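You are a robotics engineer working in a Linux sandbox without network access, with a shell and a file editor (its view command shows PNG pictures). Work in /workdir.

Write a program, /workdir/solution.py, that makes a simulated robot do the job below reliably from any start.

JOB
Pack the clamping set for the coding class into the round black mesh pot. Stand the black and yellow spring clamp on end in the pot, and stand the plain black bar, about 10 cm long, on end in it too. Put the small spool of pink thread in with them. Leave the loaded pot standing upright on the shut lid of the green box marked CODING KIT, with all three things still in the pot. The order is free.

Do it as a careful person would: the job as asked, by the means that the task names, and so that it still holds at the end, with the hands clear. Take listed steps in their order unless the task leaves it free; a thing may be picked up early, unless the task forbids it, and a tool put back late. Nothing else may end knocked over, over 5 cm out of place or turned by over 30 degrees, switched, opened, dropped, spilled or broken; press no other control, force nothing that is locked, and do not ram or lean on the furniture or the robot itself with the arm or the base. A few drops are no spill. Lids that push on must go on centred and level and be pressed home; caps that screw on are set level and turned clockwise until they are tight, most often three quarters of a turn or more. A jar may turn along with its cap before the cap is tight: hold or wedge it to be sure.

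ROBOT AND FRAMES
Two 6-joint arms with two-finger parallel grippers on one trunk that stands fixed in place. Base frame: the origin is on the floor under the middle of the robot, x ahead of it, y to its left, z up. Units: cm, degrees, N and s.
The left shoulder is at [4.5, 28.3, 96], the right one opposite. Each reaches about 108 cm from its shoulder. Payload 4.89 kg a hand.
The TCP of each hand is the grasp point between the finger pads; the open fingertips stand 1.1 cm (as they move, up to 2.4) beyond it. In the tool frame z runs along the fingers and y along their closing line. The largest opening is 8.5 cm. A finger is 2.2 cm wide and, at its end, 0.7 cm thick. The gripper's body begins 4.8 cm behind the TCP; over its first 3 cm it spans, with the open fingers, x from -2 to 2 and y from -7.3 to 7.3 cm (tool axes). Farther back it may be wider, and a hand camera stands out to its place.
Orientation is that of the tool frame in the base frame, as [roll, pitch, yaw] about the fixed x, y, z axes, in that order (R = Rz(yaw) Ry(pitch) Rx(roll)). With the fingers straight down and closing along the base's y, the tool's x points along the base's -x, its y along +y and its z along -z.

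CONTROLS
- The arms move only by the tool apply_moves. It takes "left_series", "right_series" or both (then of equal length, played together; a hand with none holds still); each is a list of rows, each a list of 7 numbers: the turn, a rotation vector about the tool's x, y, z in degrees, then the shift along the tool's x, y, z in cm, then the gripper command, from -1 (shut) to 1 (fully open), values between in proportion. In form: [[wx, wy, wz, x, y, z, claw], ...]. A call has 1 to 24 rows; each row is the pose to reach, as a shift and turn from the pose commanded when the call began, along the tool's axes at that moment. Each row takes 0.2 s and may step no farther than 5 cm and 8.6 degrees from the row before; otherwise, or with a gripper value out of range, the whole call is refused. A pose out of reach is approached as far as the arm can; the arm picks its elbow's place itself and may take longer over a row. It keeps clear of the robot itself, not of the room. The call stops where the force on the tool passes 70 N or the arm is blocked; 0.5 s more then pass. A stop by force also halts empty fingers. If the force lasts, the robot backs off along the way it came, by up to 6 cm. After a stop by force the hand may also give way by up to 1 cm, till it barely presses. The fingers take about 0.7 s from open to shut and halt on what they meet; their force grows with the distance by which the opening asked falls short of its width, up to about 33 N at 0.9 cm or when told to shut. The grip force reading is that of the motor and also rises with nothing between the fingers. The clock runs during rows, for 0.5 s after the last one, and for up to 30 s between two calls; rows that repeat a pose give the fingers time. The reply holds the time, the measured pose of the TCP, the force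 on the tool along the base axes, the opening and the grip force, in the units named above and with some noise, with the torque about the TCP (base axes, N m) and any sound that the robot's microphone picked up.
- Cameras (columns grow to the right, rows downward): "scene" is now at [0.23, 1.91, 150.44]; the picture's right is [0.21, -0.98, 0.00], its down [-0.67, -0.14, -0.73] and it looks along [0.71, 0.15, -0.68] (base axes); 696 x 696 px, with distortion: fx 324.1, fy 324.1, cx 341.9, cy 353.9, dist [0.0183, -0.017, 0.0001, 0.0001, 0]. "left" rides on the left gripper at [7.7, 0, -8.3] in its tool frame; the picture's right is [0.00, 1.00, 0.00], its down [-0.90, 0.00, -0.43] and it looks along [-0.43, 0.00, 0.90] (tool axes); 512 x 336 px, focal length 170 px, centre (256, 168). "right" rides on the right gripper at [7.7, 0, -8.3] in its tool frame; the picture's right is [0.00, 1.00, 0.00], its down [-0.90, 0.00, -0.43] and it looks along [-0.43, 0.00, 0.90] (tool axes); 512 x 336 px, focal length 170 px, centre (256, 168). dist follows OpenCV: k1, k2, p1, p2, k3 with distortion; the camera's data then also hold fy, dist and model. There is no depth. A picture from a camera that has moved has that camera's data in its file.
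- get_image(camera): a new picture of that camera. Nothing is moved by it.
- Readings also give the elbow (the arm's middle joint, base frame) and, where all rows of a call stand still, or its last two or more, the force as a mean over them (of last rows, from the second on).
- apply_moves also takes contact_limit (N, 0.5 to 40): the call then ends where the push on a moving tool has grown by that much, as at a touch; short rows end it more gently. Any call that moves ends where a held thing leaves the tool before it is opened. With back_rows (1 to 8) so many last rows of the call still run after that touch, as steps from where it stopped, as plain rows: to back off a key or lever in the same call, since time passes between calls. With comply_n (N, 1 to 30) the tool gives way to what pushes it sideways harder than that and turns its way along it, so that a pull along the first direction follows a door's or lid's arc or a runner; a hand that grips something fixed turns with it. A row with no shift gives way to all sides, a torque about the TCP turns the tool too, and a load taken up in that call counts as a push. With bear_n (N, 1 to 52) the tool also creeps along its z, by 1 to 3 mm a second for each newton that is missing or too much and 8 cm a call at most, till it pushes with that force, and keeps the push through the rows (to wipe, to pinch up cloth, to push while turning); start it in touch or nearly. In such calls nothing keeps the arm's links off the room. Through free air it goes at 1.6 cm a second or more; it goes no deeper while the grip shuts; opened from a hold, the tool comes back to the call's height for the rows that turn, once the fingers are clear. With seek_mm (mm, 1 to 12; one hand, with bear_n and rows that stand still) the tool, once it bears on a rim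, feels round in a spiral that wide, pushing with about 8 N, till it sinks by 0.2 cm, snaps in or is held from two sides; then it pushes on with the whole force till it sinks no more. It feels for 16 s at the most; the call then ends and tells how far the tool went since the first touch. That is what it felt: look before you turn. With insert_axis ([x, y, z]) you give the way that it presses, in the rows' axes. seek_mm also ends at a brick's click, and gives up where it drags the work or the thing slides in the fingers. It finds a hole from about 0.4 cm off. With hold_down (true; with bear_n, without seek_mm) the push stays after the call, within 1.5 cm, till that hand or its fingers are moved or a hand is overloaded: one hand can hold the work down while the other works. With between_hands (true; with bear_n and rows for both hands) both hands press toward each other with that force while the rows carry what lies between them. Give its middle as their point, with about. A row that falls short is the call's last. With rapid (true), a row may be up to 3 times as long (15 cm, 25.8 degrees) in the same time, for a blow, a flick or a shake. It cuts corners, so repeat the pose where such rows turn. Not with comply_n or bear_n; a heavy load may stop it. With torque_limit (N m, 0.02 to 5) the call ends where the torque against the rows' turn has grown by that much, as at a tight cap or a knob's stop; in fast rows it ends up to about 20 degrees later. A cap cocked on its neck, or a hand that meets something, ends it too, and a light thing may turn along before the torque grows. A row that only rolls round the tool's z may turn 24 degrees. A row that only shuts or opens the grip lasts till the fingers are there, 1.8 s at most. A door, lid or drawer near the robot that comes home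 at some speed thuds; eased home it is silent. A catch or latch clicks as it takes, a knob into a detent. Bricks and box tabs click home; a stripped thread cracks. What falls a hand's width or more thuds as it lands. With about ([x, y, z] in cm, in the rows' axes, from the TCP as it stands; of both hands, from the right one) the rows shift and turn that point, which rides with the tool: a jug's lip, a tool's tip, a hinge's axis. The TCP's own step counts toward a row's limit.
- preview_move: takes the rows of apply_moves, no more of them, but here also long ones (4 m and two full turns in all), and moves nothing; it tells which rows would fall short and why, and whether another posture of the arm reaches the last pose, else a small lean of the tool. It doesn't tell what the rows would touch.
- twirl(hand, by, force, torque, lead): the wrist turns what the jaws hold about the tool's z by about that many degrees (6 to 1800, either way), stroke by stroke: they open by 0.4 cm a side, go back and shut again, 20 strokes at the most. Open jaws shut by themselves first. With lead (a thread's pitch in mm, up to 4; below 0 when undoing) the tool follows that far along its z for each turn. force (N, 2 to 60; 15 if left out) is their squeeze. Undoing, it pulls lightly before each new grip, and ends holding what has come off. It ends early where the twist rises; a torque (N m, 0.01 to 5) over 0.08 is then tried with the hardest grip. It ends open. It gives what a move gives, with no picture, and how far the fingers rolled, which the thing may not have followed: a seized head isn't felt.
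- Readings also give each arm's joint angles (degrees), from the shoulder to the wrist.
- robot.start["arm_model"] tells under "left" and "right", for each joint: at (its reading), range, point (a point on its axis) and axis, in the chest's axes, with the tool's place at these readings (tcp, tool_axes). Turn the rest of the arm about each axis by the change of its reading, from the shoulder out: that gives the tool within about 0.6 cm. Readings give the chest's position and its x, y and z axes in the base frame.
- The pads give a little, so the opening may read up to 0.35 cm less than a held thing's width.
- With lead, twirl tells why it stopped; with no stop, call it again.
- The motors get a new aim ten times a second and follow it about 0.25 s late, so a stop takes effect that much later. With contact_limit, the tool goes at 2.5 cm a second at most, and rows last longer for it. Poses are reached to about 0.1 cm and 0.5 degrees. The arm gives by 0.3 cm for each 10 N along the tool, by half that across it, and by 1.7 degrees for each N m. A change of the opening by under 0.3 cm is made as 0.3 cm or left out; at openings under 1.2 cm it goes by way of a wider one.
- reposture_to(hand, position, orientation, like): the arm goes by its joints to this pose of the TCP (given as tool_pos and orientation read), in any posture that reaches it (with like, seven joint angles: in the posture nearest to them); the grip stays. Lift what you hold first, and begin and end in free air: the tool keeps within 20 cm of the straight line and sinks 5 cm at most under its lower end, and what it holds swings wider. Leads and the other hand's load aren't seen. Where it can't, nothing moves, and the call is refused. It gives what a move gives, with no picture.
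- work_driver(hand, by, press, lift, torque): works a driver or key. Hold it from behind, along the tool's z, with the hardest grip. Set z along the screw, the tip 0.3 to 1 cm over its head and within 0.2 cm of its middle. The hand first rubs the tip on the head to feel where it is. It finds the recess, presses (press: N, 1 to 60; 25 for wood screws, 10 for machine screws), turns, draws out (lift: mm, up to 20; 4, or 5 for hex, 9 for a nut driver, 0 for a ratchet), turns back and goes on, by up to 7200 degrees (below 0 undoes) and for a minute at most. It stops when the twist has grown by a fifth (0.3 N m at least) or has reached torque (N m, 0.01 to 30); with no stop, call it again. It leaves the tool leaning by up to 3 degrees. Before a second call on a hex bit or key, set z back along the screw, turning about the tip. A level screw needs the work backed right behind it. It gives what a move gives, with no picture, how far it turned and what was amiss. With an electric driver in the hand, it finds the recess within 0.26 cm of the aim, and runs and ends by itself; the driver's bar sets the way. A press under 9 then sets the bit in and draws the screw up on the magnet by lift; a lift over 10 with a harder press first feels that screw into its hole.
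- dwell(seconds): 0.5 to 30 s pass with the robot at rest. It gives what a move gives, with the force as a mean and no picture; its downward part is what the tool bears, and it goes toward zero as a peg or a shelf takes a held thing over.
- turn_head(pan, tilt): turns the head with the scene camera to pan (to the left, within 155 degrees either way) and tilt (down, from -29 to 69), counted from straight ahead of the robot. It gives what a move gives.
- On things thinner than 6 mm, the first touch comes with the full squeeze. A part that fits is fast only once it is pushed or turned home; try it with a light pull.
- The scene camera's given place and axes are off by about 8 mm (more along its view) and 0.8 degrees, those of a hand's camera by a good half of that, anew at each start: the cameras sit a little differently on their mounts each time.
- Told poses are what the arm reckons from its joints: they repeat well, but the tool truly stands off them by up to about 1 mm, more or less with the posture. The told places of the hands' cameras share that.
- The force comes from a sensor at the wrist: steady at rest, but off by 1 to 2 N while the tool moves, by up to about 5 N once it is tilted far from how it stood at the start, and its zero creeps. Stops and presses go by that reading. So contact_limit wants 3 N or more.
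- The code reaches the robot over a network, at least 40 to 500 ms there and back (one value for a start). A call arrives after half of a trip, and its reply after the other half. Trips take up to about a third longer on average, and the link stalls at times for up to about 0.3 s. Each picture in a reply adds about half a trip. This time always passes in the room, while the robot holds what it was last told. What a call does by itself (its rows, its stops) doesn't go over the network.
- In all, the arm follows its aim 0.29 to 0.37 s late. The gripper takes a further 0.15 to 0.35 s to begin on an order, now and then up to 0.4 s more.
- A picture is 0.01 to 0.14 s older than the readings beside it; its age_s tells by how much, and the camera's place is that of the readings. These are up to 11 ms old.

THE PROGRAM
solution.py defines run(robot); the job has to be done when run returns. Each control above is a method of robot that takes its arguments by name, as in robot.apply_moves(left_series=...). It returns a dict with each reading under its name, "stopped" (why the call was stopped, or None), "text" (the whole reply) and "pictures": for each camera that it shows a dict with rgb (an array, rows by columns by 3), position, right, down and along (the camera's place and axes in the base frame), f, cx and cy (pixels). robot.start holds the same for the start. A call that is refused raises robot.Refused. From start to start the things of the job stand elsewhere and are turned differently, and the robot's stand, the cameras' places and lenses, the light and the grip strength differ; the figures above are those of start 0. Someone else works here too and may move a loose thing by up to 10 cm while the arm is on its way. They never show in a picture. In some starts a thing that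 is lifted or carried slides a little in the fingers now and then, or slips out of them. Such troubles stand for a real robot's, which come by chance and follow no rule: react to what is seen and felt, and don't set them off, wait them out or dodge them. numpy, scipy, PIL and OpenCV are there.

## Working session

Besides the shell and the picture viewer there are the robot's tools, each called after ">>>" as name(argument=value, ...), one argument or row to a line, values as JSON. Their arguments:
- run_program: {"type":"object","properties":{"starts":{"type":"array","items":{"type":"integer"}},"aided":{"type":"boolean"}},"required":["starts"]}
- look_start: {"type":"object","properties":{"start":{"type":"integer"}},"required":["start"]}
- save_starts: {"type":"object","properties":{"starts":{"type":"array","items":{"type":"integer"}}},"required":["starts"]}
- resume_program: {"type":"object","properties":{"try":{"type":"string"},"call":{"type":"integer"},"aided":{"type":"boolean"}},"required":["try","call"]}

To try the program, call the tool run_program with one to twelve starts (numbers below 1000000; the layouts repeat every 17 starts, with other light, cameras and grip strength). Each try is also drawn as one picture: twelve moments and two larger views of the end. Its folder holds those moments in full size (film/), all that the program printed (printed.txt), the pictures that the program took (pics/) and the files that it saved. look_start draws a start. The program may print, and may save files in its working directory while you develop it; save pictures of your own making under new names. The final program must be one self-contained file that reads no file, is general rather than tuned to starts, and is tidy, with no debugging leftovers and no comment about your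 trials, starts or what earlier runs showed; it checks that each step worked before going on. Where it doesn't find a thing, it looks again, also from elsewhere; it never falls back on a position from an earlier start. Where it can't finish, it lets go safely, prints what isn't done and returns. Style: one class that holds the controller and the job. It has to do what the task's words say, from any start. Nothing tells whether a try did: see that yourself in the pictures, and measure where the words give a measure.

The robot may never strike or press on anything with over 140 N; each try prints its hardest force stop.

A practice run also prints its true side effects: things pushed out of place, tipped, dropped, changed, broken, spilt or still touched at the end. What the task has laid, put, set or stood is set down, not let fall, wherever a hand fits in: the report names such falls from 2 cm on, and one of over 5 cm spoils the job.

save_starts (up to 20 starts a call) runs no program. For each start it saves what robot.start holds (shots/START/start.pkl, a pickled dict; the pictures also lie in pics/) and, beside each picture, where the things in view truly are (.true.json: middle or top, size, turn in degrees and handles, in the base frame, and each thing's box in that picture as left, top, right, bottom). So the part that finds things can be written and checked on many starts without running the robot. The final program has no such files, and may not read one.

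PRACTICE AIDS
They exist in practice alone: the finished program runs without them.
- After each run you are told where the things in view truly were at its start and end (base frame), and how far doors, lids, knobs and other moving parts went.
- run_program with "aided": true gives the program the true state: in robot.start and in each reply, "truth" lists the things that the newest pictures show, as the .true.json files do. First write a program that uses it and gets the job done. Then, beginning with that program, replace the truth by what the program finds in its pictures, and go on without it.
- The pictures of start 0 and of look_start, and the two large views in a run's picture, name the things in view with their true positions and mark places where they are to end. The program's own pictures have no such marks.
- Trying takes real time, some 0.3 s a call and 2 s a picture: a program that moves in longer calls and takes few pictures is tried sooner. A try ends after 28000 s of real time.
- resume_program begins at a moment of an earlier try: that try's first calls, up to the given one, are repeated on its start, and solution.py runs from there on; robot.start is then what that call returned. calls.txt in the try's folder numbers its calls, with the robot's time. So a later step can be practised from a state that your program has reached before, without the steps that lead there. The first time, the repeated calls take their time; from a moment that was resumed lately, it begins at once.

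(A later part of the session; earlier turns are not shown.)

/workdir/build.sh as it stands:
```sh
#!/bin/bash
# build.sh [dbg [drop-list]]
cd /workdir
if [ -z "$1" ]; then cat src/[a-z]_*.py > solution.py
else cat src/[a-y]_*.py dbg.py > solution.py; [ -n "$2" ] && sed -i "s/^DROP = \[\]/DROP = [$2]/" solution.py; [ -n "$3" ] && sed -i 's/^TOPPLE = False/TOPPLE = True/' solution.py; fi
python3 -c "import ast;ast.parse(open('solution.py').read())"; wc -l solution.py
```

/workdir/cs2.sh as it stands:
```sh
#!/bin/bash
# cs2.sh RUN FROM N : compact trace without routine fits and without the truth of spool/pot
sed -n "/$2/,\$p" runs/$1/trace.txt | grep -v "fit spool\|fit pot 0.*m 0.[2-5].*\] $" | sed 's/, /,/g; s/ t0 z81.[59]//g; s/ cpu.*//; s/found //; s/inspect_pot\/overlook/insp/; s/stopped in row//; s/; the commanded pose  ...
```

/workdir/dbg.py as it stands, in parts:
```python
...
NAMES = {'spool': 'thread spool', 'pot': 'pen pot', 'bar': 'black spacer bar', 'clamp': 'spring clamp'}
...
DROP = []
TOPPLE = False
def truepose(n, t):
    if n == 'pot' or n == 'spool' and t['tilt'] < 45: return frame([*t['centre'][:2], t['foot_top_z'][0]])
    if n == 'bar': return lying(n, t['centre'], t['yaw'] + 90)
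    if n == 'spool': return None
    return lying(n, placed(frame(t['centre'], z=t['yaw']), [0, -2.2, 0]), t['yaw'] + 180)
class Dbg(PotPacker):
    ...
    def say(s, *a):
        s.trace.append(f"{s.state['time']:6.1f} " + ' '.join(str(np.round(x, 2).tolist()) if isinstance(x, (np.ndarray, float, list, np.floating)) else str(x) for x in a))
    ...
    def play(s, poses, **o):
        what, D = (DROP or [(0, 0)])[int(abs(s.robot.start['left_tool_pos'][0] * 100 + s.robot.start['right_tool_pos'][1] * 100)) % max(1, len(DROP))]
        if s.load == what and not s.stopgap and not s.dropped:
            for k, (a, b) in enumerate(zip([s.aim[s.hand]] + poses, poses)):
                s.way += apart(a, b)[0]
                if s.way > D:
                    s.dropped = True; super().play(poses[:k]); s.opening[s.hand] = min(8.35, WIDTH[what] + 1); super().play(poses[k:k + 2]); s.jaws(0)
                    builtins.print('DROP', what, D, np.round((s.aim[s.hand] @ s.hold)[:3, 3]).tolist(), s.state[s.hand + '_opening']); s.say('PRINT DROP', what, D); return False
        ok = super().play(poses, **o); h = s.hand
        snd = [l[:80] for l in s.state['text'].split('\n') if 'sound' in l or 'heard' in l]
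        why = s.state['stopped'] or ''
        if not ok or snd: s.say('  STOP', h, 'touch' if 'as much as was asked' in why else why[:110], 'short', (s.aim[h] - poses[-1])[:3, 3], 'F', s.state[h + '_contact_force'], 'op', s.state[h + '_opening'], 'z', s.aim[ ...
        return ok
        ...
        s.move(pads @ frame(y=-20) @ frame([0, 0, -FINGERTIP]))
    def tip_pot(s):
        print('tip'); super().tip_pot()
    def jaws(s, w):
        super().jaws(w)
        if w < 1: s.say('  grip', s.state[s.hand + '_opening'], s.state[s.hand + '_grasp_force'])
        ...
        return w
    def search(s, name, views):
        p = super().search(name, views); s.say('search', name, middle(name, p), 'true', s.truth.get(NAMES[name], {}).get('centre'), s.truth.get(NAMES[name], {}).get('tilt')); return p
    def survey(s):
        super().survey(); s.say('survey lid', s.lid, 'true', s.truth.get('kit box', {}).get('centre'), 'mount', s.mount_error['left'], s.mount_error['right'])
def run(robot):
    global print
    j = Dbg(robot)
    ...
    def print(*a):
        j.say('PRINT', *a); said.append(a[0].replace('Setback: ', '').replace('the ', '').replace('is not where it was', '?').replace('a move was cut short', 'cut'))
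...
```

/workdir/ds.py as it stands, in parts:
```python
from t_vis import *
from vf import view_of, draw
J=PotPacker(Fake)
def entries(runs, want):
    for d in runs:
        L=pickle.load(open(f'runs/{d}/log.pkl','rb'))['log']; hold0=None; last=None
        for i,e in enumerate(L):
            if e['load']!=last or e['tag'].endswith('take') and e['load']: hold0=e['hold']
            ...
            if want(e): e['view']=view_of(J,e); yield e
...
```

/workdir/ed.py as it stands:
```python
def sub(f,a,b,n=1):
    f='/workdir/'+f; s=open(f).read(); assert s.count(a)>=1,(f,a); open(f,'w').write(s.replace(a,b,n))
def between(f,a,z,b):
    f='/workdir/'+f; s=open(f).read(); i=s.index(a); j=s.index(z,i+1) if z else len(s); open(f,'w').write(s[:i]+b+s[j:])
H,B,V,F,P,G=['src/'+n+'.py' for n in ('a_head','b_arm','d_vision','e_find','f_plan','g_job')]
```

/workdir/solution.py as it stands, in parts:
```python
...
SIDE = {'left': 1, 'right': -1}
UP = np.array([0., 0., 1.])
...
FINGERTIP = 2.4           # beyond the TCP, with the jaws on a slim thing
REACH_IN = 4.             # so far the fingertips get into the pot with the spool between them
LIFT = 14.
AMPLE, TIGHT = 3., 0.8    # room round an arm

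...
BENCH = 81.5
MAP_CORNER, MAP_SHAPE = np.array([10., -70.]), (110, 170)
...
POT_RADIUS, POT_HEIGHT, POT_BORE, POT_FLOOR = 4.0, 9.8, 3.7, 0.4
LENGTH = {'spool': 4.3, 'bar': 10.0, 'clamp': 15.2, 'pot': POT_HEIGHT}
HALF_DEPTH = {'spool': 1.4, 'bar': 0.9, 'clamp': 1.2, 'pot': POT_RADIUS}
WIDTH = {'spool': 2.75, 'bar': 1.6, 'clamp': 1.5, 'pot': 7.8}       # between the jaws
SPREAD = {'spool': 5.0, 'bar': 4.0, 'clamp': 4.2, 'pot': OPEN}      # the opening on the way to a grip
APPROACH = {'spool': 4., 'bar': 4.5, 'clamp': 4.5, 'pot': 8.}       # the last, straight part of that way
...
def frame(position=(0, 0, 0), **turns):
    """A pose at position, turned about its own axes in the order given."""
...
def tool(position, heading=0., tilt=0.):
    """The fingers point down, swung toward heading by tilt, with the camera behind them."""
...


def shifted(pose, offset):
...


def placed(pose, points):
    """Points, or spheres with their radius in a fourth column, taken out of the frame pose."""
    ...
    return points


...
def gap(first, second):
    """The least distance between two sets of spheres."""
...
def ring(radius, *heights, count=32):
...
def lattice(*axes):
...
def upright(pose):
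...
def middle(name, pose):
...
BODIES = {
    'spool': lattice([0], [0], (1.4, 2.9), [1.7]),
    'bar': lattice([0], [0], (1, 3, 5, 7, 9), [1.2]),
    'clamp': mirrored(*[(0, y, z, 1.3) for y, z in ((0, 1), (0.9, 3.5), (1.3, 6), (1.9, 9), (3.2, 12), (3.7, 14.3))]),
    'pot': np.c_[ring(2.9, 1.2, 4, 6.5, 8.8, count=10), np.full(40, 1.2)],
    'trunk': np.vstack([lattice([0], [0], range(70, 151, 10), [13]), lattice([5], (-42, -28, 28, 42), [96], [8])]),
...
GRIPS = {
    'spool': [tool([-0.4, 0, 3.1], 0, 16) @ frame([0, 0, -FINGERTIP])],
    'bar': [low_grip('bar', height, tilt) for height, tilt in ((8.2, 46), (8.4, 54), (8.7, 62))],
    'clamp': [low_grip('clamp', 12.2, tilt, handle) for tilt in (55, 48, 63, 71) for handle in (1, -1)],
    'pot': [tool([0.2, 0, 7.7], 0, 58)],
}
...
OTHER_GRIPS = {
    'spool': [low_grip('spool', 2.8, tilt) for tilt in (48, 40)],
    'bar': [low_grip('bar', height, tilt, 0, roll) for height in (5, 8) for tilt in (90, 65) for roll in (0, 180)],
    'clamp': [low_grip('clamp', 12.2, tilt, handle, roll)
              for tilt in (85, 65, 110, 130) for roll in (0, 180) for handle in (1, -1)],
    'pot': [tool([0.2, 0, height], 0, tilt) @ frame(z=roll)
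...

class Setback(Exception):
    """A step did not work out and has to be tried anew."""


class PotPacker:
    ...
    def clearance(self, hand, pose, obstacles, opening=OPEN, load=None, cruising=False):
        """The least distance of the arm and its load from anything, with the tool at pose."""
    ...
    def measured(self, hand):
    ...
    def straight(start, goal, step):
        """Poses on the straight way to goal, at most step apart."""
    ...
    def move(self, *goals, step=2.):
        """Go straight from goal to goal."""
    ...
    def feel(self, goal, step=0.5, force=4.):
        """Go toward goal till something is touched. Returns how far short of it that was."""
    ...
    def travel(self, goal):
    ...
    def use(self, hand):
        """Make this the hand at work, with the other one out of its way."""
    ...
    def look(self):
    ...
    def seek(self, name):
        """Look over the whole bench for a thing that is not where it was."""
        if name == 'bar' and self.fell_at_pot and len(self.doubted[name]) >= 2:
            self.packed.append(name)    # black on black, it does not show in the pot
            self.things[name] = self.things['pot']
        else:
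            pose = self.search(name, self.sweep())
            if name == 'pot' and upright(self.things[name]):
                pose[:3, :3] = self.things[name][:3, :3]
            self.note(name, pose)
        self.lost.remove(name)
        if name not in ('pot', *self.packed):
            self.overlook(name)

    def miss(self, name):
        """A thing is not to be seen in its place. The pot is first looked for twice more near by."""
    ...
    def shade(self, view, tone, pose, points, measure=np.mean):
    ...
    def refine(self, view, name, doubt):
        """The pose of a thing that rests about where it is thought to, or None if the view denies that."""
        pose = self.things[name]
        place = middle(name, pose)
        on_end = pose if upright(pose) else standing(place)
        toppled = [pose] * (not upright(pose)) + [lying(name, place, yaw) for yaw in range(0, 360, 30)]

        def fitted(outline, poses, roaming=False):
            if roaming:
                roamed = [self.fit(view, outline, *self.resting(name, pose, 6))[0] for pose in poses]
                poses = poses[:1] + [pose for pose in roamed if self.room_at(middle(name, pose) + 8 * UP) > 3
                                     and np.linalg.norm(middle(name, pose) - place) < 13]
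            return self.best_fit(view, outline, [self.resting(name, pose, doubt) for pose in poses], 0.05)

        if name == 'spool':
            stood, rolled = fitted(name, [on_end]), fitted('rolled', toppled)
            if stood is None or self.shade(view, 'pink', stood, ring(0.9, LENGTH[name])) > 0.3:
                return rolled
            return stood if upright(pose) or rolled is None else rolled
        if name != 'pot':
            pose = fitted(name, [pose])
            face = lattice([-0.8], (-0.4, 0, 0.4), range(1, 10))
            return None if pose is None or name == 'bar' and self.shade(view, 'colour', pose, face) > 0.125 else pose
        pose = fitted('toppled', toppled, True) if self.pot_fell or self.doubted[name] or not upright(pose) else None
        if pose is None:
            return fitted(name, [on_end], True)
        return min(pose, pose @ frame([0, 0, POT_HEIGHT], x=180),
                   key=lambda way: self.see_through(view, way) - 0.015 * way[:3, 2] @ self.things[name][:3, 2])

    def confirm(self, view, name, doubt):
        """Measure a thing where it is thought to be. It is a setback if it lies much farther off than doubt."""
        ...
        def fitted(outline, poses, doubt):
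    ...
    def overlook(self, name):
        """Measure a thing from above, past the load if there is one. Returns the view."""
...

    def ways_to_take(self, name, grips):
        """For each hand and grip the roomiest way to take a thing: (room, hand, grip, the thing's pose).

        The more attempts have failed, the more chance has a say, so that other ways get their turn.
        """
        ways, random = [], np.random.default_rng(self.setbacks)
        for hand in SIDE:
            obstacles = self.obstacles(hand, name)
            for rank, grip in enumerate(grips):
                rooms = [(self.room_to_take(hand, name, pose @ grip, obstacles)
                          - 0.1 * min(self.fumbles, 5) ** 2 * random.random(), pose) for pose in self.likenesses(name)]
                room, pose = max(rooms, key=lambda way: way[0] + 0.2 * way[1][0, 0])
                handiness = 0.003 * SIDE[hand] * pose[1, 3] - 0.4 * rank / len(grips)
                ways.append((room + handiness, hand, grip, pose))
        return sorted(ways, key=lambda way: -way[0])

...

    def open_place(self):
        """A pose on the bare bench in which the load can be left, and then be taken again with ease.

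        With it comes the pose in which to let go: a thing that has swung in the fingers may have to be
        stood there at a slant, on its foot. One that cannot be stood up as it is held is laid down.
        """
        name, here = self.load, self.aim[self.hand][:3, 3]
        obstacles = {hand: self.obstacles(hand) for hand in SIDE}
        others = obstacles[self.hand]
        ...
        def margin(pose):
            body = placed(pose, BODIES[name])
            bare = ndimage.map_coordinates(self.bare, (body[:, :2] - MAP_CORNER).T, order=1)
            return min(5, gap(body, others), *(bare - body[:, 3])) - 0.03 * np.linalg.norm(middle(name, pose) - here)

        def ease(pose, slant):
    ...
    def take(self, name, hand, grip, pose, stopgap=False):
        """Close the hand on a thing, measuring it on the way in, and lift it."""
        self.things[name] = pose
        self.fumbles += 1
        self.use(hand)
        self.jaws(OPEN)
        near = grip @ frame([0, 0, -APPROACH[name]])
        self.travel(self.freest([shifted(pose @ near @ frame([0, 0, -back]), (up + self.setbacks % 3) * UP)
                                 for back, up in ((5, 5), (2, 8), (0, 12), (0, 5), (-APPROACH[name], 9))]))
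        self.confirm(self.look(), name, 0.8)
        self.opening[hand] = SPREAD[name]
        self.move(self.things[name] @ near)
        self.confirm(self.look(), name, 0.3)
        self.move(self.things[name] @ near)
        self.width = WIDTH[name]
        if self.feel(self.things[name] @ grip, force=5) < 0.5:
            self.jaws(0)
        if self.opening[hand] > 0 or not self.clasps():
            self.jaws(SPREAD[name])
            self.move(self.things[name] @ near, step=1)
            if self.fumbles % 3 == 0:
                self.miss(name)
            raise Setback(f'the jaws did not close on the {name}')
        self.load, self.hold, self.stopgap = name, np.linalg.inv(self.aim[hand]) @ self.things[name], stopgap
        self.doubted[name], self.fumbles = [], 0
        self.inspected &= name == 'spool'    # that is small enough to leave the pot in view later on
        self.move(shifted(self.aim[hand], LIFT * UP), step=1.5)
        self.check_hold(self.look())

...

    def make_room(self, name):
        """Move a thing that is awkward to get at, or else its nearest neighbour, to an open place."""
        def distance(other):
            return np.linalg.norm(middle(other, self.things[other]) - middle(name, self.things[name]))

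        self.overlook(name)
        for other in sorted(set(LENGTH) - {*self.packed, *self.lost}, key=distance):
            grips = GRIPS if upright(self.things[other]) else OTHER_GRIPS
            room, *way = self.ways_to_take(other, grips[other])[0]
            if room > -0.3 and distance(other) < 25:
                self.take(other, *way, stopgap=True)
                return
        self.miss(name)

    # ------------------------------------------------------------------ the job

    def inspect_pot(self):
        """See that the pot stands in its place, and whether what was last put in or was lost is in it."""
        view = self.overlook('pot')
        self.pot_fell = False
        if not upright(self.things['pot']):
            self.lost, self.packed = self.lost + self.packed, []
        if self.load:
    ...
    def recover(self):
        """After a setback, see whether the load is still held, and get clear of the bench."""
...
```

View /workdir/v/a.png

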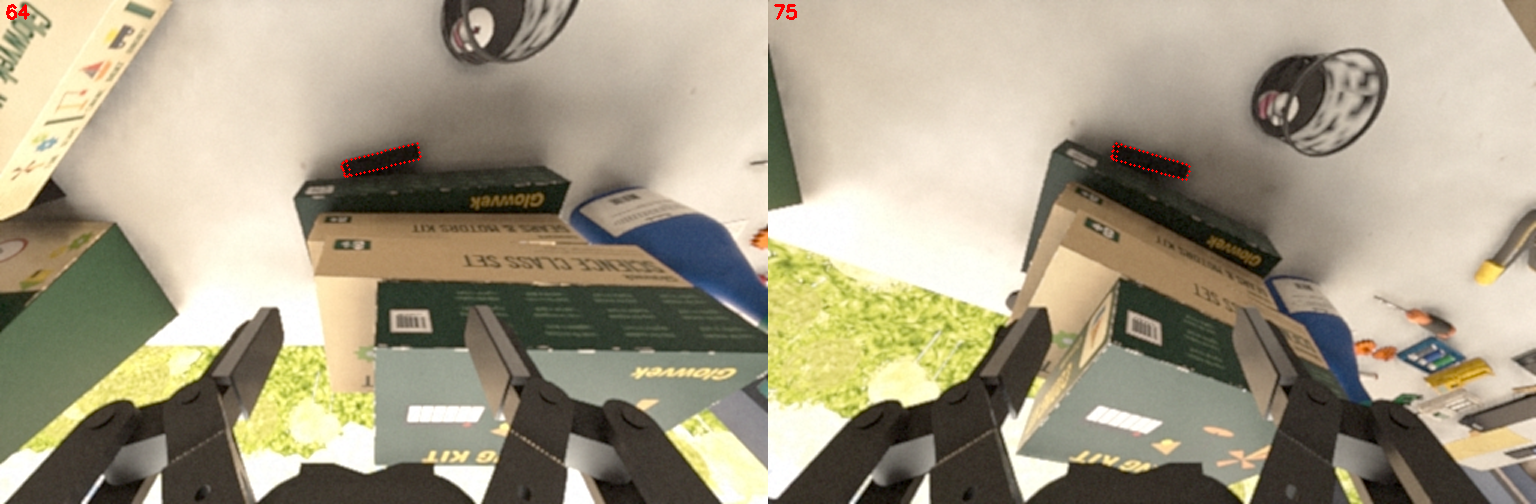

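```bash
cd /workdir && cp -r src src_v5 && cat > e1.py <<'EOF'
from ed import *
# 1. narrower jaws for the bar's last approach
sub(H,"SPREAD = {'spool': 5.0, 'bar': 4.0,","SPREAD = {'spool': 5.0, 'bar': 3.0,")
sub(H,"LIFT = 14.\n","CLEAR_VIEW = 4.           # the least opening past which the camera sees a thing well\nLIFT = 14.\n")
sub(G,"""        self.opening[hand] = SPREAD[name]
        self.move(self.things[name] @ near)
        self.confirm(self.look(), name, 0.3)
""","""        self.opening[hand] = max(SPREAD[name], CLEAR_VIEW)
        self.move(self.things[name] @ near)
        self.confirm(self.look(), name, 0.3)
        self.opening[hand] = SPREAD[name]
""")
# 3. no colour test on the bar
sub(F,"""            pose = fitted(name, [pose])
            face = lattice([-0.8], (-0.4, 0, 0.4), range(1, 10))
            return None if pose is None or name == 'bar' and self.shade(view, 'colour', pose, face) > 0.125 else pose
""","""            return fitted(name, [pose])
""")
# 2. rake
sub(H,"\n\nclass Setback","""
# The tool, in a frame on the back of a lying thing, to draw that along with the shut fingertips.
RAKES = [frame(z=heading) @ tool([0.6, 0, 0.6], 0, tilt) @ frame([0, 0, -FINGERTIP], z=roll)
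         for heading in range(0, 360, 30) for tilt in (20, 35, 50) for roll in (0, 180)]


class Setback""")
sub(P,"def ways_to_take(self, name, grips):","def ways_to_take(self, name, grips, *but):")
sub(P,"obstacles = self.obstacles(hand, name)\n","obstacles = self.obstacles(hand, name, *but)\n")
sub(P,"    def open_place(self):","""    def margin(self, name, pose, obstacles):
        \"\"\"How much bare bench there is round a thing at pose.\"\"\"
        body = placed(pose, BODIES[name])
        bare = ndimage.map_coordinates(self.bare, (body[:, :2] - MAP_CORNER).T, order=1)
        return min(gap(body, obstacles), *(bare - body[:, 3]))

    def way_to_rake(self, name):
        \"\"\"The roomiest way to draw a lying thing into the open: (room, hand, the tool on its back, the pull).\"\"\"
        pose, ways, random = self.things[name], [], np.random.default_rng(self.setbacks)
        backs = [pose @ frame([-HALF_DEPTH[name], 0, share * LENGTH[name]], y=-90) for share in (0.25, 0.5, 0.75)]
        for hand in SIDE:
            obstacles = self.obstacles(hand, name)
            pull = max(ring(8, 0), key=lambda way: sum(self.margin(name, shifted(pose, share * way), obstacles)
                                                       for share in (0.5, 1)))
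            for touch in [back @ rake for back in backs for rake in RAKES]:
                room = min(self.clearance(hand, shifted(touch, way), obstacles, 0)
                           for way in (0 * UP, 6 * UP, LIFT * UP, pull, pull + 6 * UP))
                ways.append((room - 0.3 * random.random(), hand, touch, pull))
        return max(ways, key=lambda way: way[0])

    def open_place(self):""")
sub(P,"""            body = placed(pose, BODIES[name])
            bare = ndimage.map_coordinates(self.bare, (body[:, :2] - MAP_CORNER).T, order=1)
            return min(5, gap(body, others), *(bare - body[:, 3])) - 0.03 * np.linalg.norm(middle(name, pose) - here)
""","""            return min(5, self.margin(name, pose, others)) - 0.03 * np.linalg.norm(middle(name, pose) - here)
""")
between(G,"    def make_room(self, name):","    # ------------------------------------------------------------------ the job",'''    def rake(self, name):
        """Draw a lying thing that there is no room to take out into the open, and have it looked for anew."""
        room, hand, touch, pull = self.way_to_rake(name)
        if room < -1.5 or upright(self.things[name]):
            self.miss(name)
        self.use(hand)
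        self.jaws(0)
        self.travel(shifted(touch, LIFT * UP))
        self.lost.append(name)
        if self.feel(shifted(touch, 1.5 * UP)) + self.feel(shifted(touch, -1 * UP), step=0.2) < 2:
            self.play(self.straight(self.aim[hand], shifted(self.aim[hand], pull), 0.5), bear_n=5)
        self.move(shifted(self.aim[hand], 6 * UP), step=1)
        self.aim[hand] = self.measured(hand)
        self.recover()

    def make_room(self, name):
        """Move a thing that is awkward to get at, or else a neighbour that is in the way, to an open place."""
        def way(thing, *but):
            return self.ways_to_take(thing, (GRIPS if upright(self.things[thing]) else OTHER_GRIPS)[thing], *but)[0]

        self.overlook(name)
        self.setbacks += 1
        for other in sorted(set(LENGTH) - {*self.packed, *self.lost}, key=lambda thing: (thing != name, thing)):
            room, *how = way(other)
            if min(room, way(name, other)[0]) > -0.3:
                return self.take(other, *how, stopgap=True)
        self.rake(name)

''')
sub(F,"""            self.packed.append(name)    # black on black, it does not show in the pot
""","""            print('The bar fell over the pot and is nowhere on the bench: it is taken to be in the pot, unseen.')
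            self.packed.append(name)
""")
# harness: begin with things already packed
s=open('dbg.py').read()
if 'PACKED' not in s:
    s=s.replace("TOPPLE = False\n","TOPPLE = False\nPACKED = []\n")
    s=s.replace("super().survey(); s.say(","super().survey()\n        for n in PACKED: s.things[n] = frame([*s.truth[NAMES[n]]['centre'][:2], BENCH + POT_FLOOR]); s.packed.append(n)\n        s.say(")
    s=s.replace("    def tip_pot(s):","    def way_to_rake(s, name):\n        w = super().way_to_rake(name); s.say('PRINT rake', name, w[0], w[1], w[2][:3, 3], w[2][:3, 2], w[2][:3, 0], w[3]); builtins.print('rake', name, round(w[0], 1)); return w\n    def tip_pot(s):")
    open('dbg.py','w').write(s)
EOF
python3 e1.py && ./build.sh dbg && sed -i "s/^PACKED = \[\]/PACKED = ['spool']/" solution.py && awk 'length>120' src/*.py; sed -n 165,172p runs/033_start70/calls.txt; for d in runs/0[12]*_start* runs/03*_start*; do n=$(grep -c "make_room/overlook" $d/trace.txt 2>/dev/null); [ "${n:-0}" -gt 1 ] && echo $d $n; done
```

```text
1479 solution.py
165 271.7 s apply_moves
166 271.9 s get_image
167 273.6 s apply_moves
168 273.8 s get_image
169 278.5 s apply_moves
170 278.7 s get_image
171 280.1 s apply_moves
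172 282.1 s apply_moves
runs/014_start6 5
runs/015_start11 2
runs/017_start11 16
runs/019_start1 2
runs/021_start4 2
runs/024_start46 2
runs/025_start51 3
runs/025_start56 4
runs/026_start51 4
runs/031_start61 5
runs/032_start47 5
runs/033_start70 26
```

>>> resume_program(
  try="033_start70",
  call=167,
  aided=true,
)

```text
start 70: the program ran to its end; ended at 1265 s after 602 calls; force stops 0; side effects: cell was pushed out of place; picture: runs/034_start70/film.png
truly, at the start (base frame, cm): thread spool middle [72.5, 15.7, 83.6], turned 120.0 degrees; pen pot middle [66.8, 3.2, 86.4], turned -1.0 degrees; spring clamp middle [62.8, 49.6, 82.7], turned -129.0 degrees; black spacer bar middle [65.7, -8.3, 82.4], turned 15.0 degrees; kit box middle [97.0, 6.3, 103.4], turned -91.0 degrees
truly, at the end (base frame, cm): thread spool middle [68.3, 1.7, 84.0], turned 87.0 degrees; pen pot middle [66.7, 3.1, 86.4], turned -1.0 degrees; spring clamp middle [62.8, 49.6, 82.7], turned -129.0 degrees; black spacer bar middle [80.7, -7.0, 82.4], turned 13.0 degrees; kit box middle [97.0, 6.3, 103.4], turned -91.0 degrees; lamp pouch middle [50.6, -50.2, 82.3], turned -48.0 degrees
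truly, parts that move: science class set lid turns from 0 (shut) to 130 (open) degrees: -0 at the start, -0 to -0 on the way, -0 at the end; coding kit lid turns from 0 (shut) to 130 (open) degrees: -0 at the start, -0 to -0 on the way, -0 at the end; spray bottle trigger turns from 0 (shut) to 20 (open) degrees: -0 at the start, -0 to -0 on the way, -0 at the end; first circuits lid turns from 0 (shut) to 130 (open) degrees: -0 at the start, -0 to -0 on the way, -0 at the end; motors kit lid turns from 0 (shut) to 130 (open) degrees: -0 at the start, -0 to -0 on the way, -0 at the end; test key slides from 0 (shut) to 2 (open) mm: -0 at the start, -0 to -0 on the way, -0 at the end; tester spring contact slides from 0 (shut) to 4 (open) mm: -0 at the start, -0 to -0 on the way, -0 at the end; charger switch turns from -12 (shut) to 12 (open) degrees: -12 at the start, -12 to -12 on the way, -12 at the end
jaws did not close on bar.x2 bar ?. jaws did not close on bar.x2 bar ?.0 jaws did not close on bar.x2 bar ?.x9 Not done: bar is not in pot; clamp is not in pot; pot does not stand on lid.
```

```bash
cd /workdir && ./cs2.sh 034_start70 survey 40; head -12 runs/034_start70/trace.txt | cut -c1-200
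```

```text
 316.9 survey lid [95.33,6.07,107.0] true [97.0,6.3,103.4] mount [0.12,-0.55,0.16] [0.43,-0.3,0.23]
 326.0 PIC 17 insp pot:[66.7,3.1,86.4]
 326.0 plan bar left tilt 46.0 slot 37.0
 334.9 PIC 18 take pot:[66.7,3.1,86.4]
 334.9 fit bar 0/1 [0.73,0.55] m 0.39 moved [1.54,0.27] err [8.59,77.52,0.0] 
 337.2 PIC 19 take pot:[66.7,3.1,86.4]
 337.2 fit bar 0/1 [0.71,0.47] m 0.34 moved [0.41,0.02] err [8.64,77.12,0.0] 
 341.8 STOP left touch short [-0.0,-1.27,1.5] F [-0.4,0.7,1.1] op 2.99 z 85.74
 344.4 PRINT the jaws did not close on the bar.
 353.7 PIC 20 insp pot:[66.7,3.1,86.4]
 353.7 plan bar left tilt 46.0 slot 37.0
 361.7 PIC 21 take pot:[66.7,3.1,86.4]
 361.7 fit bar 0/1 [0.73,0.4] m 0.31 moved [0.48,0.99] err [8.7,77.57,0.0] 
 364.2 PIC 22 take pot:[66.7,3.1,86.4]
 364.2 fit bar 0/1 [0.66,0.47] m 0.34 moved [0.19,0.72] err [8.66,77.73,0.0] 
 369.4 STOP left touch short [0.03,-0.63,0.52] F [-0.9,0.3,-0.4] op 3.04 z 84.76
 374.1 PRINT the jaws did not close on the bar.
 383.4 PIC 23 insp pot:[66.7,3.1,86.4]
 383.4 plan bar left tilt 46.0 slot 37.0
 391.6 PIC 24 take pot:[66.7,3.1,86.4]
 391.6 fit bar 0/1 [0.7,0.6] m 0.4 moved [1.49,0.37] err [8.63,79.21,0.0] 
 394.2 PIC 25 take pot:[66.7,3.1,86.4]
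 394.2 fit bar 0/1 [0.71,0.53] m 0.39 moved [0.13,0.25] err [8.68,79.34,0.0] 
 399.1 STOP left touch short [-0.05,-0.79,0.76] F [-0.1,-0.2,-0.7] op 3.04 z 85.0
 401.9 PRINT the bar is not where it was.
 411.4 PIC 26 insp pot:[66.7,3.1,86.4]
 433.8 search bar [89.5,69.0,82.4] true [80.7,-7.0,82.4] 180
 442.5 PIC 36 seek/overlook pot:[66.7,3.1,86.4]
 442.5 fit bar 0/1 [0.71,0.44] m 0.29 moved [0.87,0.91] err [8.66,76.84,0.0] 
 442.5 plan bar left tilt 46.0 slot 37.0
 448.6 PIC 37 take pot:[66.7,3.1,86.4]
 448.6 fit bar 0/1 [0.71,0.64] m 0.37 moved [2.49,1.33] err [8.64,79.33,0.0] 
 451.2 PIC 38 take pot:[66.7,3.1,86.4]
 451.2 fit bar 0/1 [0.69,0.53] m 0.38 moved [0.06,0.13] err [8.65,79.39,0.0] 
 458.4 grip 0.33 14.9
 463.0 PRINT the jaws did not close on the bar.
 472.5 PIC 39 insp pot:[66.7,3.1,86.4]
 472.5 plan bar left tilt 62.0 slot 47.0
 481.0 PIC 40 take pot:[66.7,3.1,86.4]
 481.0 fit bar 0/1 [0.65,0.5] m 0.34 moved [1.51,3.48] err [6.84,79.45,0.0] 
 316.9 search pot [66.5, 2.5, 86.4] true [66.7, 3.1, 86.4] 0
 316.9 search clamp [60.5, 50.0, 82.7] true [62.8, 49.6, 82.7] 2
 316.9 search spool [69.0, 1.5, 83.65] true [68.3, 1.7, 84.0] 0
 316.9 search bar [89.5, 69.0, 82.4] true [80.7, -7.0, 82.4] 180
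 316.9 survey lid [95.33, 6.07, 107.0] true [97.0, 6.3, 103.4] mount [0.12, -0.55, 0.16] [0.43, -0.3, 0.23]
 326.0 PIC 17 inspect_pot/overlook spool:[68.3, 1.7, 84.0] t0 z81.9 pot:[66.7, 3.1, 86.4] t0 z81.5
 326.0   fit pot 0/2 found [0.79, 0.83, 0.81] m 0.3 moved [0.61, 0.0] err [0.06, -0.04, 0.0] 
 326.0   fit spool 2/12 found [0.04, 0.0, 0.77] m 0.14 moved [1.56, 0.03] err [-0.03, -0.7, -0.7] NONE
 326.0   fit spool 9/10 found [0.24, 1.0, 1.0] m 0.41 moved [0.5, 0.0] err [0.11, -0.08, 0.05] 
 326.0 plan bar left tilt 46.0 slot 37.0 cpu 0.08
 334.9 PIC 18 take spool:[68.3, 1.7, 84.0] t0 z81.9 pot:[66.7, 3.1, 86.4] t0 z81.5
 334.9   fit bar 0/1 found [0.73, 0.55] m 0.39 moved [1.54, 0.27] err [8.59, 77.52, 0.0] 
```

```bash
cd /workdir && python3 vf.py 3 034_start70 x3,70 18 19 36 && cat t_bc.py | head -30
```

```text
from ds import *
import glob
face = lattice([-0.8], (-0.4, 0, 0.4), range(1, 10)); A=[];Bd=[]
for d in sorted(glob.glob('runs/0[23]*/log.pkl')):
    for i,e in enumerate(pickle.load(open(d,'rb'))['log']):
        if e['load']=='bar': continue
        for f in e['fits']:
            if f[0]=='bar' and f[6]>0.14 and f[5][0]>=0.55 and f[5][1]>=0.15:
                v=view_of(J,e); T=e['truth'].get('black spacer bar'); ok=T is not None and np.linalg.norm(middle('bar',f[4])-T['centre'])<1.5
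                rgb=J.sample(v['rgb'].astype(np.float32),J.project(v,placed(f[4],face))[None])[0]*e['gain']; m=rgb.mean(0)
                (A if ok else Bd).append((J.shade(v,'colour',f[4],face),np.ptp(m)/(m.mean()+20),(m[1]-m[0])/(m.mean()+20),J.shade(v,'light',f[4],face),f[6],int(d[5:8])*1000+int(d.split('start')[1][:-8])))
np.set_printoptions(suppress=True,linewidth=150)
A=np.array(A); Bd=np.array(Bd); print(len(A),np.round(np.percentile(A,[0,50,90,99,100],axis=0),3)); print(np.round(A[A[:,0]>0.11][::4],3)); print(np.round(Bd,3)[:20])
```

View /workdir/v/a.png

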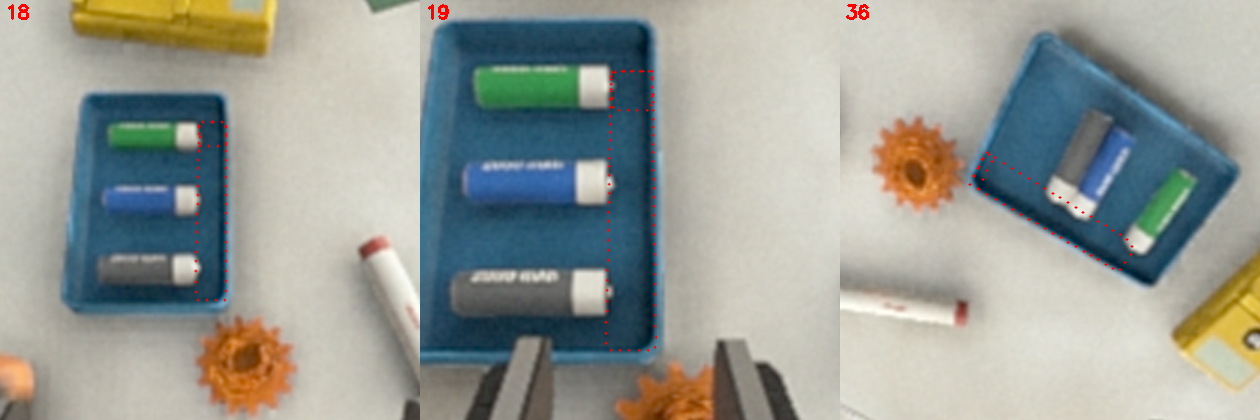

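```bash
cd /workdir && cat > e1.py <<'EOF'
from ed import *
sub(F,"""            return fitted(name, [pose])
""","""            pose = fitted(name, [pose])
            face = lattice([-0.8], (-0.4, 0, 0.4), range(1, 10))
            return None if pose is None or name == 'bar' and self.shade(view, 'colour', pose, face) > 0.17 else pose
""")
s=open('dbg.py').read()
s=s.replace("    def search(s, name, views):\n","    def search(s, name, views):\n        if PACKED and s.room is None and name == 'bar': return truepose(name, s.truth[NAMES[name]])\n")
open('dbg.py','w').write(s)
EOF
python3 e1.py && ./build.sh && python3 t_bc.py; ./build.sh dbg && sed -i "s/^PACKED = \[\]/PACKED = ['spool']/" solution.py
```

```text
1393 solution.py
332 [[    0.01      0.002    -0.07      0.023     0.239 20001.   ]
 [    0.037     0.032    -0.011     0.122     0.505 27065.   ]
 [    0.081     0.076     0.008     0.157     0.62  33074.9  ]
 [    0.118     0.115     0.027     0.183     0.673 33080.69 ]
 [    0.143     0.142     0.035     0.204     0.735 33081.   ]]
[[    0.11      0.107    -0.054     0.069     0.473 24050.   ]
 [    0.143     0.142    -0.07      0.035     0.312 33070.   ]]
[[    0.079     0.075    -0.021     0.154     0.243 20012.   ]
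 [    0.079     0.077    -0.031     0.3       0.14  26051.   ]
 [    0.072     0.071    -0.036     0.233     0.207 33071.   ]
 [    0.072     0.066    -0.035     0.221     0.255 33071.   ]
 [    0.085     0.081    -0.042     0.275     0.23  33071.   ]
 [    0.784     0.793     0.451     0.197     0.389 34070.   ]
 [    0.768     0.781     0.439     0.193     0.34  34070.   ]
 [    0.808     0.818     0.458     0.203     0.314 34070.   ]
 [    0.777     0.782     0.444     0.194     0.338 34070.   ]
 [    0.783     0.796     0.445     0.189     0.399 34070.   ]
 [    0.754     0.76      0.425     0.174     0.387 34070.   ]
 [    0.742     0.742     0.408     0.157     0.287 34070.   ]
 [    0.782     0.788     0.44      0.188     0.368 34070.   ]
 [    0.764     0.771     0.43      0.182     0.376 34070.   ]
 [    0.668     0.552     0.303     0.253     0.339 34070.   ]
 [    0.682     0.595     0.338     0.216     0.348 34070.   ]
 [    0.677     0.546     0.305     0.265     0.334 34070.   ]
 [    0.672     0.555     0.31      0.22      0.338 34070.   ]
 [    0.646     0.537     0.3       0.277     0.395 34070.   ]
 [    0.578     0.508     0.284     0.258     0.389 34070.   ]]
1482 solution.py
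```

>>> resume_program(
  try="033_start70",
  call=167,
  aided=true,
)

```text
start 70: the program ran to its end; ended at 764 s after 255 calls; force stops 0; side effects: none; picture: runs/035_start70/film.png
truly, at the start (base frame, cm): thread spool middle [72.5, 15.7, 83.6], turned 120.0 degrees; pen pot middle [66.8, 3.2, 86.4], turned -1.0 degrees; spring clamp middle [62.8, 49.6, 82.7], turned -129.0 degrees; black spacer bar middle [65.7, -8.3, 82.4], turned 15.0 degrees; kit box middle [97.0, 6.3, 103.4], turned -91.0 degrees
truly, at the end (base frame, cm): thread spool middle [96.7, 4.9, 109.2], turned 75.0 degrees; pen pot middle [95.3, 5.9, 111.6], turned -8.0 degrees; spring clamp middle [95.3, 3.8, 114.6], turned 170.0 degrees; black spacer bar middle [97.4, 7.4, 112.1], turned 126.0 degrees; kit box middle [97.0, 6.3, 103.4], turned -91.0 degrees; lamp pouch middle [50.6, -50.2, 82.3], turned -48.0 degrees
truly, parts that move: science class set lid turns from 0 (shut) to 130 (open) degrees: -0 at the start, -0 to -0 on the way, -0 at the end; coding kit lid turns from 0 (shut) to 130 (open) degrees: -0 at the start, -0 to -0 on the way, -0 at the end; spray bottle trigger turns from 0 (shut) to 20 (open) degrees: -0 at the start, -0 to -0 on the way, -0 at the end; first circuits lid turns from 0 (shut) to 130 (open) degrees: -0 at the start, -0 to -0 on the way, -0 at the end; motors kit lid turns from 0 (shut) to 130 (open) degrees: -0 at the start, -0 to -0 on the way, -0 at the end; middle window handle turns from 0 (shut) to 110 (open) degrees: -0 at the start, -0 to -0 on the way, -0 at the end
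rake bar 0.6
cut.x2 pot has slipped out. Done.
```

```bash
cd /workdir && ./cs2.sh 035_start70 survey 75 's/pot:.*z81.5//' | grep -v "fit pot\|glimpse"
```

```text
 317.1 survey lid [95.36,6.06,107.0] true [97.0,6.3,103.4] mount [0.11,-0.54,0.2] [0.49,-0.3,0.22]
 325.1 PIC 17 insp pot:[66.7,3.1,86.4]
 325.1 plan bar None
 330.1 PIC 18 make_room/overlook pot:[66.7,3.1,86.4]
 330.1 fit bar 0/1 [0.63,0.56] m 0.31 moved [0.17,0.79] err [0.09,-0.08,0.0] 
 330.1 PRINT rake bar 0.55 left [80.5,-10.36,85.44] [0.55,0.53,-0.64] [0.46,0.44,0.77] [-6.65,-4.44,0.0]
 333.9 grip 0.0 10.9
 347.8 STOP left touch short [0.05,-0.07,1.23] F [1.1,1.0,1.5] op 0.0 z 85.67
 354.3 STOP left short [1.49,1.45,-1.8] F [0.0,0.0,1.1] op 0.0 z 89.87
 354.3 PRINT a move was cut short.
 363.9 PIC 19 insp pot:[66.7,3.1,86.4]
 386.8 search bar [75.5,-10.5,82.4] true [75.5,-10.0,82.4] 180
 391.0 PIC 29 seek/overlook pot:[66.7,3.1,86.4]
 391.0 fit bar 0/1 [1.0,0.67] m 0.54 moved [0.5,1.33] err [0.05,-0.05,0.0] 
 391.0 plan bar right tilt 46.0 slot 37.0
 402.8 PIC 30 take pot:[66.7,3.1,86.4]
 402.8 fit bar 0/1 [1.0,0.7] m 0.47 moved [0.1,0.39] err [0.06,-0.16,0.0] 
 405.3 PIC 31 take pot:[66.7,3.1,86.4]
 405.3 fit bar 0/1 [1.0,0.76] m 0.46 moved [0.04,0.19] err [0.07,-0.11,0.0] 
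 412.2 grip 1.61 19.8
 416.3 PIC 32 take pot:[66.7,3.1,86.4] bar:[75.7,-10.0,96.5] t180 z95.5
 417.9 fit bar 1/16 [0.71,0.5] m 0.43 moved [0.63,5.81] err [0.96,-3.95,-3.17] NONE
 421.6 STOP right 4 the held thing left the tool short [3.23,-21.44,-4.38] F [-0.7,-1.5,-0.9] op 0.0 z 101.12 heard: thud
 421.6 PRINT a move was cut short.
 428.1 PIC 33 insp pot:[66.7,3.1,86.4]
 451.3 search bar [74.5,-9.0,82.4] true [74.6,-9.0,82.4] 180
 456.1 PIC 43 seek/overlook pot:[66.7,3.1,86.4]
 456.1 fit bar 0/1 [1.0,0.7] m 0.49 moved [0.47,3.4] err [0.07,0.04,0.0] 
 456.1 plan bar right tilt 46.0 slot 37.0
 461.5 PIC 44 take pot:[66.7,3.1,86.4]
 461.5 fit bar 0/1 [1.0,0.73] m 0.48 moved [0.21,0.52] err [0.05,-0.15,0.0] 
 463.9 PIC 45 take pot:[66.7,3.1,86.4]
 463.9 fit bar 0/1 [1.0,0.76] m 0.5 moved [0.12,0.4] err [0.13,-0.13,0.0] 
 470.8 grip 1.61 19.3
 474.9 PIC 46 take pot:[66.7,3.1,86.4] bar:[74.7,-9.0,96.4] t180 z95.5
 476.5 fit bar 0/16 [0.91,0.67] m 0.36 moved [0.0,0.0] err [0.03,-0.13,0.0] 
 482.2 PIC 47 insp pot:[66.7,3.1,86.4] bar:[68.3,12.1,100.4] t126 z95.8
 484.5 fit bar 0/16 [0.81,0.76] m 0.58 moved [0.0,0.0] err [0.08,-0.01,0.08] NONE
 484.5 plan bar right tilt 46.0 slot 37.0
 489.2 PIC 48 insert/present pot:[66.7,3.1,86.4] bar:[64.5,8.9,98.1] t90 z93.1
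 490.8 fit bar 0/16 [0.99,0.76] m 0.58 moved [0.0,0.0] err [0.03,0.03,0.1] 
 505.1 STOP right touch short [-0.01,-0.01,1.33] F [0.4,2.6,1.0] op 1.61 z 91.9
 505.1 PIC 49 insert pot:[66.7,3.1,86.4] bar:[68.7,4.5,86.9] t90 z81.9
 513.1 PIC 50 insp pot:[66.7,3.1,86.4] bar:[68.7,4.6,86.9] t90 z81.9
 513.1 plan clamp left tilt 56.36 slot 0.0
 525.4 PIC 51 take pot:[66.7,3.1,86.4] bar:[68.7,4.6,86.9] t90 z81.9
 525.4 fit clamp 0/1 [1.0,1.0,1.0] m 0.87 moved [0.42,1.51] err [0.15,-0.15,0.0] 
 527.8 PIC 52 take pot:[66.7,3.1,86.4] bar:[68.7,4.6,86.9] t90 z81.9
 527.8 fit clamp 0/1 [1.0,0.9,0.95] m 0.82 moved [0.09,0.28] err [0.11,-0.21,0.0] 
 533.8 grip 1.52 20.2
 537.9 PIC 53 take pot:[66.7,3.1,86.4] bar:[68.7,4.6,86.9] t90 z81.9 clamp:[62.8,49.7,96.7] t1 z95.4
 539.5 fit clamp 0/16 [1.0,0.79,0.94] m 0.69 moved [0.06,2.12] err [0.05,-0.14,-0.11] 
 546.5 PIC 54 insp pot:[66.7,3.1,86.4] bar:[68.7,4.6,86.9] t90 z81.9 clamp:[66.1,8.0,99.0] t46 z92.5
 548.6 fit clamp 0/16 [1.0,0.8,0.98] m 0.59 moved [0.88,3.12] err [0.12,-0.02,-0.18] 
 548.6 plan clamp left tilt 53.47 slot 0.0
 553.5 PIC 55 insert/present pot:[66.7,3.1,86.4] bar:[68.7,4.6,86.9] t90 z81.9 clamp:[66.7,-4.8,101.9] t85 z94.2
 555.0 fit clamp 0/16 [0.8,0.66,1.0] m 0.53 moved [0.99,3.79] err [0.26,-0.08,-0.15] 
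 569.4 STOP left touch short [0.02,-0.06,1.1] F [1.9,0.9,2.9] op 1.47 z 95.98
 569.4 PIC 56 insert pot:[66.7,3.1,86.4] bar:[68.7,4.6,86.9] t90 z81.9 clamp:[65.8,0.9,89.5] t82 z81.8
 572.1 fit clamp 0/16 [0.97,0.74,1.0] m 0.54 moved [0.08,0.7] err [0.23,-0.12,-0.13] 
 581.1 PIC 57 insp pot:[66.7,3.1,86.4] bar:[68.7,4.6,86.9] t90 z81.9 clamp:[65.4,0.9,89.5] t85 z81.9
 581.1 fit clamp 0/7 [0.82,0.82] m 0.61 moved [0.09,3.78] err [0.13,-0.11,-0.01] 
 589.0 PIC 58 shelve/take_pot/take pot:[66.7,3.1,86.4] bar:[68.7,4.6,86.9] t90 z81.9 clamp:[65.4,0.9,89.5] t85 z81.9
 591.9 PIC 59 shelve/take_pot/take pot:[66.7,3.1,86.4] bar:[68.7,4.6,86.9] t90 z81.9 clamp:[65.4,0.9,89.5] t85 z81.9
 600.4 grip 7.96 19.6
 604.5 PIC 60 shelve/take_pot/take pot:[66.9,3.1,86.4] bar:[68.5,5.0,86.9] t91 z81.9 clamp:[67.2,1.0,98.4] t84 z90.4
 606.0 PRINT the pot has slipped out.
 619.8 STOP left touch short [-0.03,-0.01,0.74] F [2.8,1.0,2.7] op 5.52 z 94.24
 624.9 grip 6.01 17.2
 631.5 PIC 61 put_aside pot:[66.9,3.1,86.4] bar:[68.4,5.1,86.9] t90 z81.9 clamp:[66.7,28.3,90.2] t7 z88.1
 637.6 STOP left touch short [-0.06,-0.02,3.77] F [-0.5,-0.6,0.0] op 5.52 z 83.77
 645.5 PIC 62 insp pot:[66.9,3.1,86.4] bar:[68.4,5.1,86.9] t90 z81.9
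```

```bash
cd /workdir && python3 - <<'EOF'
s=open('dbg.py').read()
s=s.replace("        snd = [l[:80]","        if 'bear_n' in o: s.say('PRINT bear', ok, (s.measured(h) - poses[-1])[:3, 3], s.state[h + '_contact_force'], s.state['text'][:400].replace('\\n', '|'))\n        snd = [l[:80]")
s=s.replace("    def tip_pot(s):","    def rake(s, name):\n        try: super().rake(name)\n        finally:\n            if ONCE: s.setbacks = 99\n    def tip_pot(s):").replace("PACKED = []\n","PACKED = []\nONCE = False\n",1)
open('dbg.py','w').write(s)
EOF
./build.sh dbg && sed -i "s/^PACKED = \[\]/PACKED = ['spool']/; s/^ONCE = False/ONCE = True/" solution.py
```

```text
1488 solution.py
```

>>> resume_program(
  try="033_start70",
  call=167,
  aided=true,
)

```text
start 70: the program ran to its end; ended at 368 s after 52 calls; force stops 0; side effects: none; picture: runs/036_start70/film.png
truly, at the start (base frame, cm): thread spool middle [72.5, 15.7, 83.6], turned 120.0 degrees; pen pot middle [66.8, 3.2, 86.4], turned -1.0 degrees; spring clamp middle [62.8, 49.6, 82.7], turned -129.0 degrees; black spacer bar middle [65.7, -8.3, 82.4], turned 15.0 degrees; kit box middle [97.0, 6.3, 103.4], turned -91.0 degrees
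truly, at the end (base frame, cm): thread spool middle [68.3, 1.7, 84.0], turned 87.0 degrees; pen pot middle [66.7, 3.1, 86.4], turned -1.0 degrees; spring clamp middle [62.8, 49.6, 82.7], turned -129.0 degrees; black spacer bar middle [75.5, -10.1, 82.4], turned 13.0 degrees; kit box middle [97.0, 6.3, 103.4], turned -91.0 degrees; lamp pouch middle [50.6, -50.2, 82.3], turned -48.0 degrees
truly, parts that move: science class set lid turns from 0 (shut) to 130 (open) degrees: -0 at the start, -0 to -0 on the way, -0 at the end; coding kit lid turns from 0 (shut) to 130 (open) degrees: -0 at the start, -0 to -0 on the way, -0 at the end; spray bottle trigger turns from 0 (shut) to 20 (open) degrees: -0 at the start, -0 to -0 on the way, -0 at the end; first circuits lid turns from 0 (shut) to 130 (open) degrees: -0 at the start, -0 to -0 on the way, -0 at the end; motors kit lid turns from 0 (shut) to 130 (open) degrees: -0 at the start, -0 to -0 on the way, -0 at the end
rake bar -0.0
cut. Not done: bar is not in pot; clamp is not in pot; pot does not stand on lid.
```

```bash
cd /workdir && sed -n '/PRINT rake/,$p' runs/036_start70/trace.txt | cut -c1-700
```

```text
 331.2 PRINT rake bar -0.03 left [79.28, -5.56, 85.44] [0.55, 0.53, -0.64] [0.46, 0.45, 0.77] [-6.65, -4.44, 0.0]
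 335.6   grip 0.0 11.4
 349.7   STOP left touch short [0.07, -0.06, 1.23] F [0.4, 0.1, 2.1] op 0.0 z 85.67
 353.8 PRINT bear True [1.81, 1.52, -0.04] [9.0, 4.0, 31.8] time: 353.8|left_tool_pos: [74.51, -8.54, 85.63]|left_orientation: [178.3, -51.7, 45.3]|left_contact_force: [9.0, 4.0, 31.8]|left_wrist_torque: [0.32, -0.33, 0.11]|left_opening: 0.0|left_grasp_force: 10.0|left_joint angles: [40.1, 61.9, 0.0, 53.6, 124.0, 141.2, -99.5]|left_elbow: [34.2, 17.3, 116.01]|right_tool_pos: [29.97, -51.95, 121.89]|right_orientation: [179.8, 0.1, 179.8]|right_contact_force
 356.1   STOP left  short [1.44, 1.42, -1.74] F [0.0, 0.3, 0.9] op 0.0 z 89.93
 356.1 PRINT Setback: a move was cut short.
 367.9 PRINT Not done: the bar is not in the pot; the clamp is not in the pot; the pot does not stand on the lid.
```

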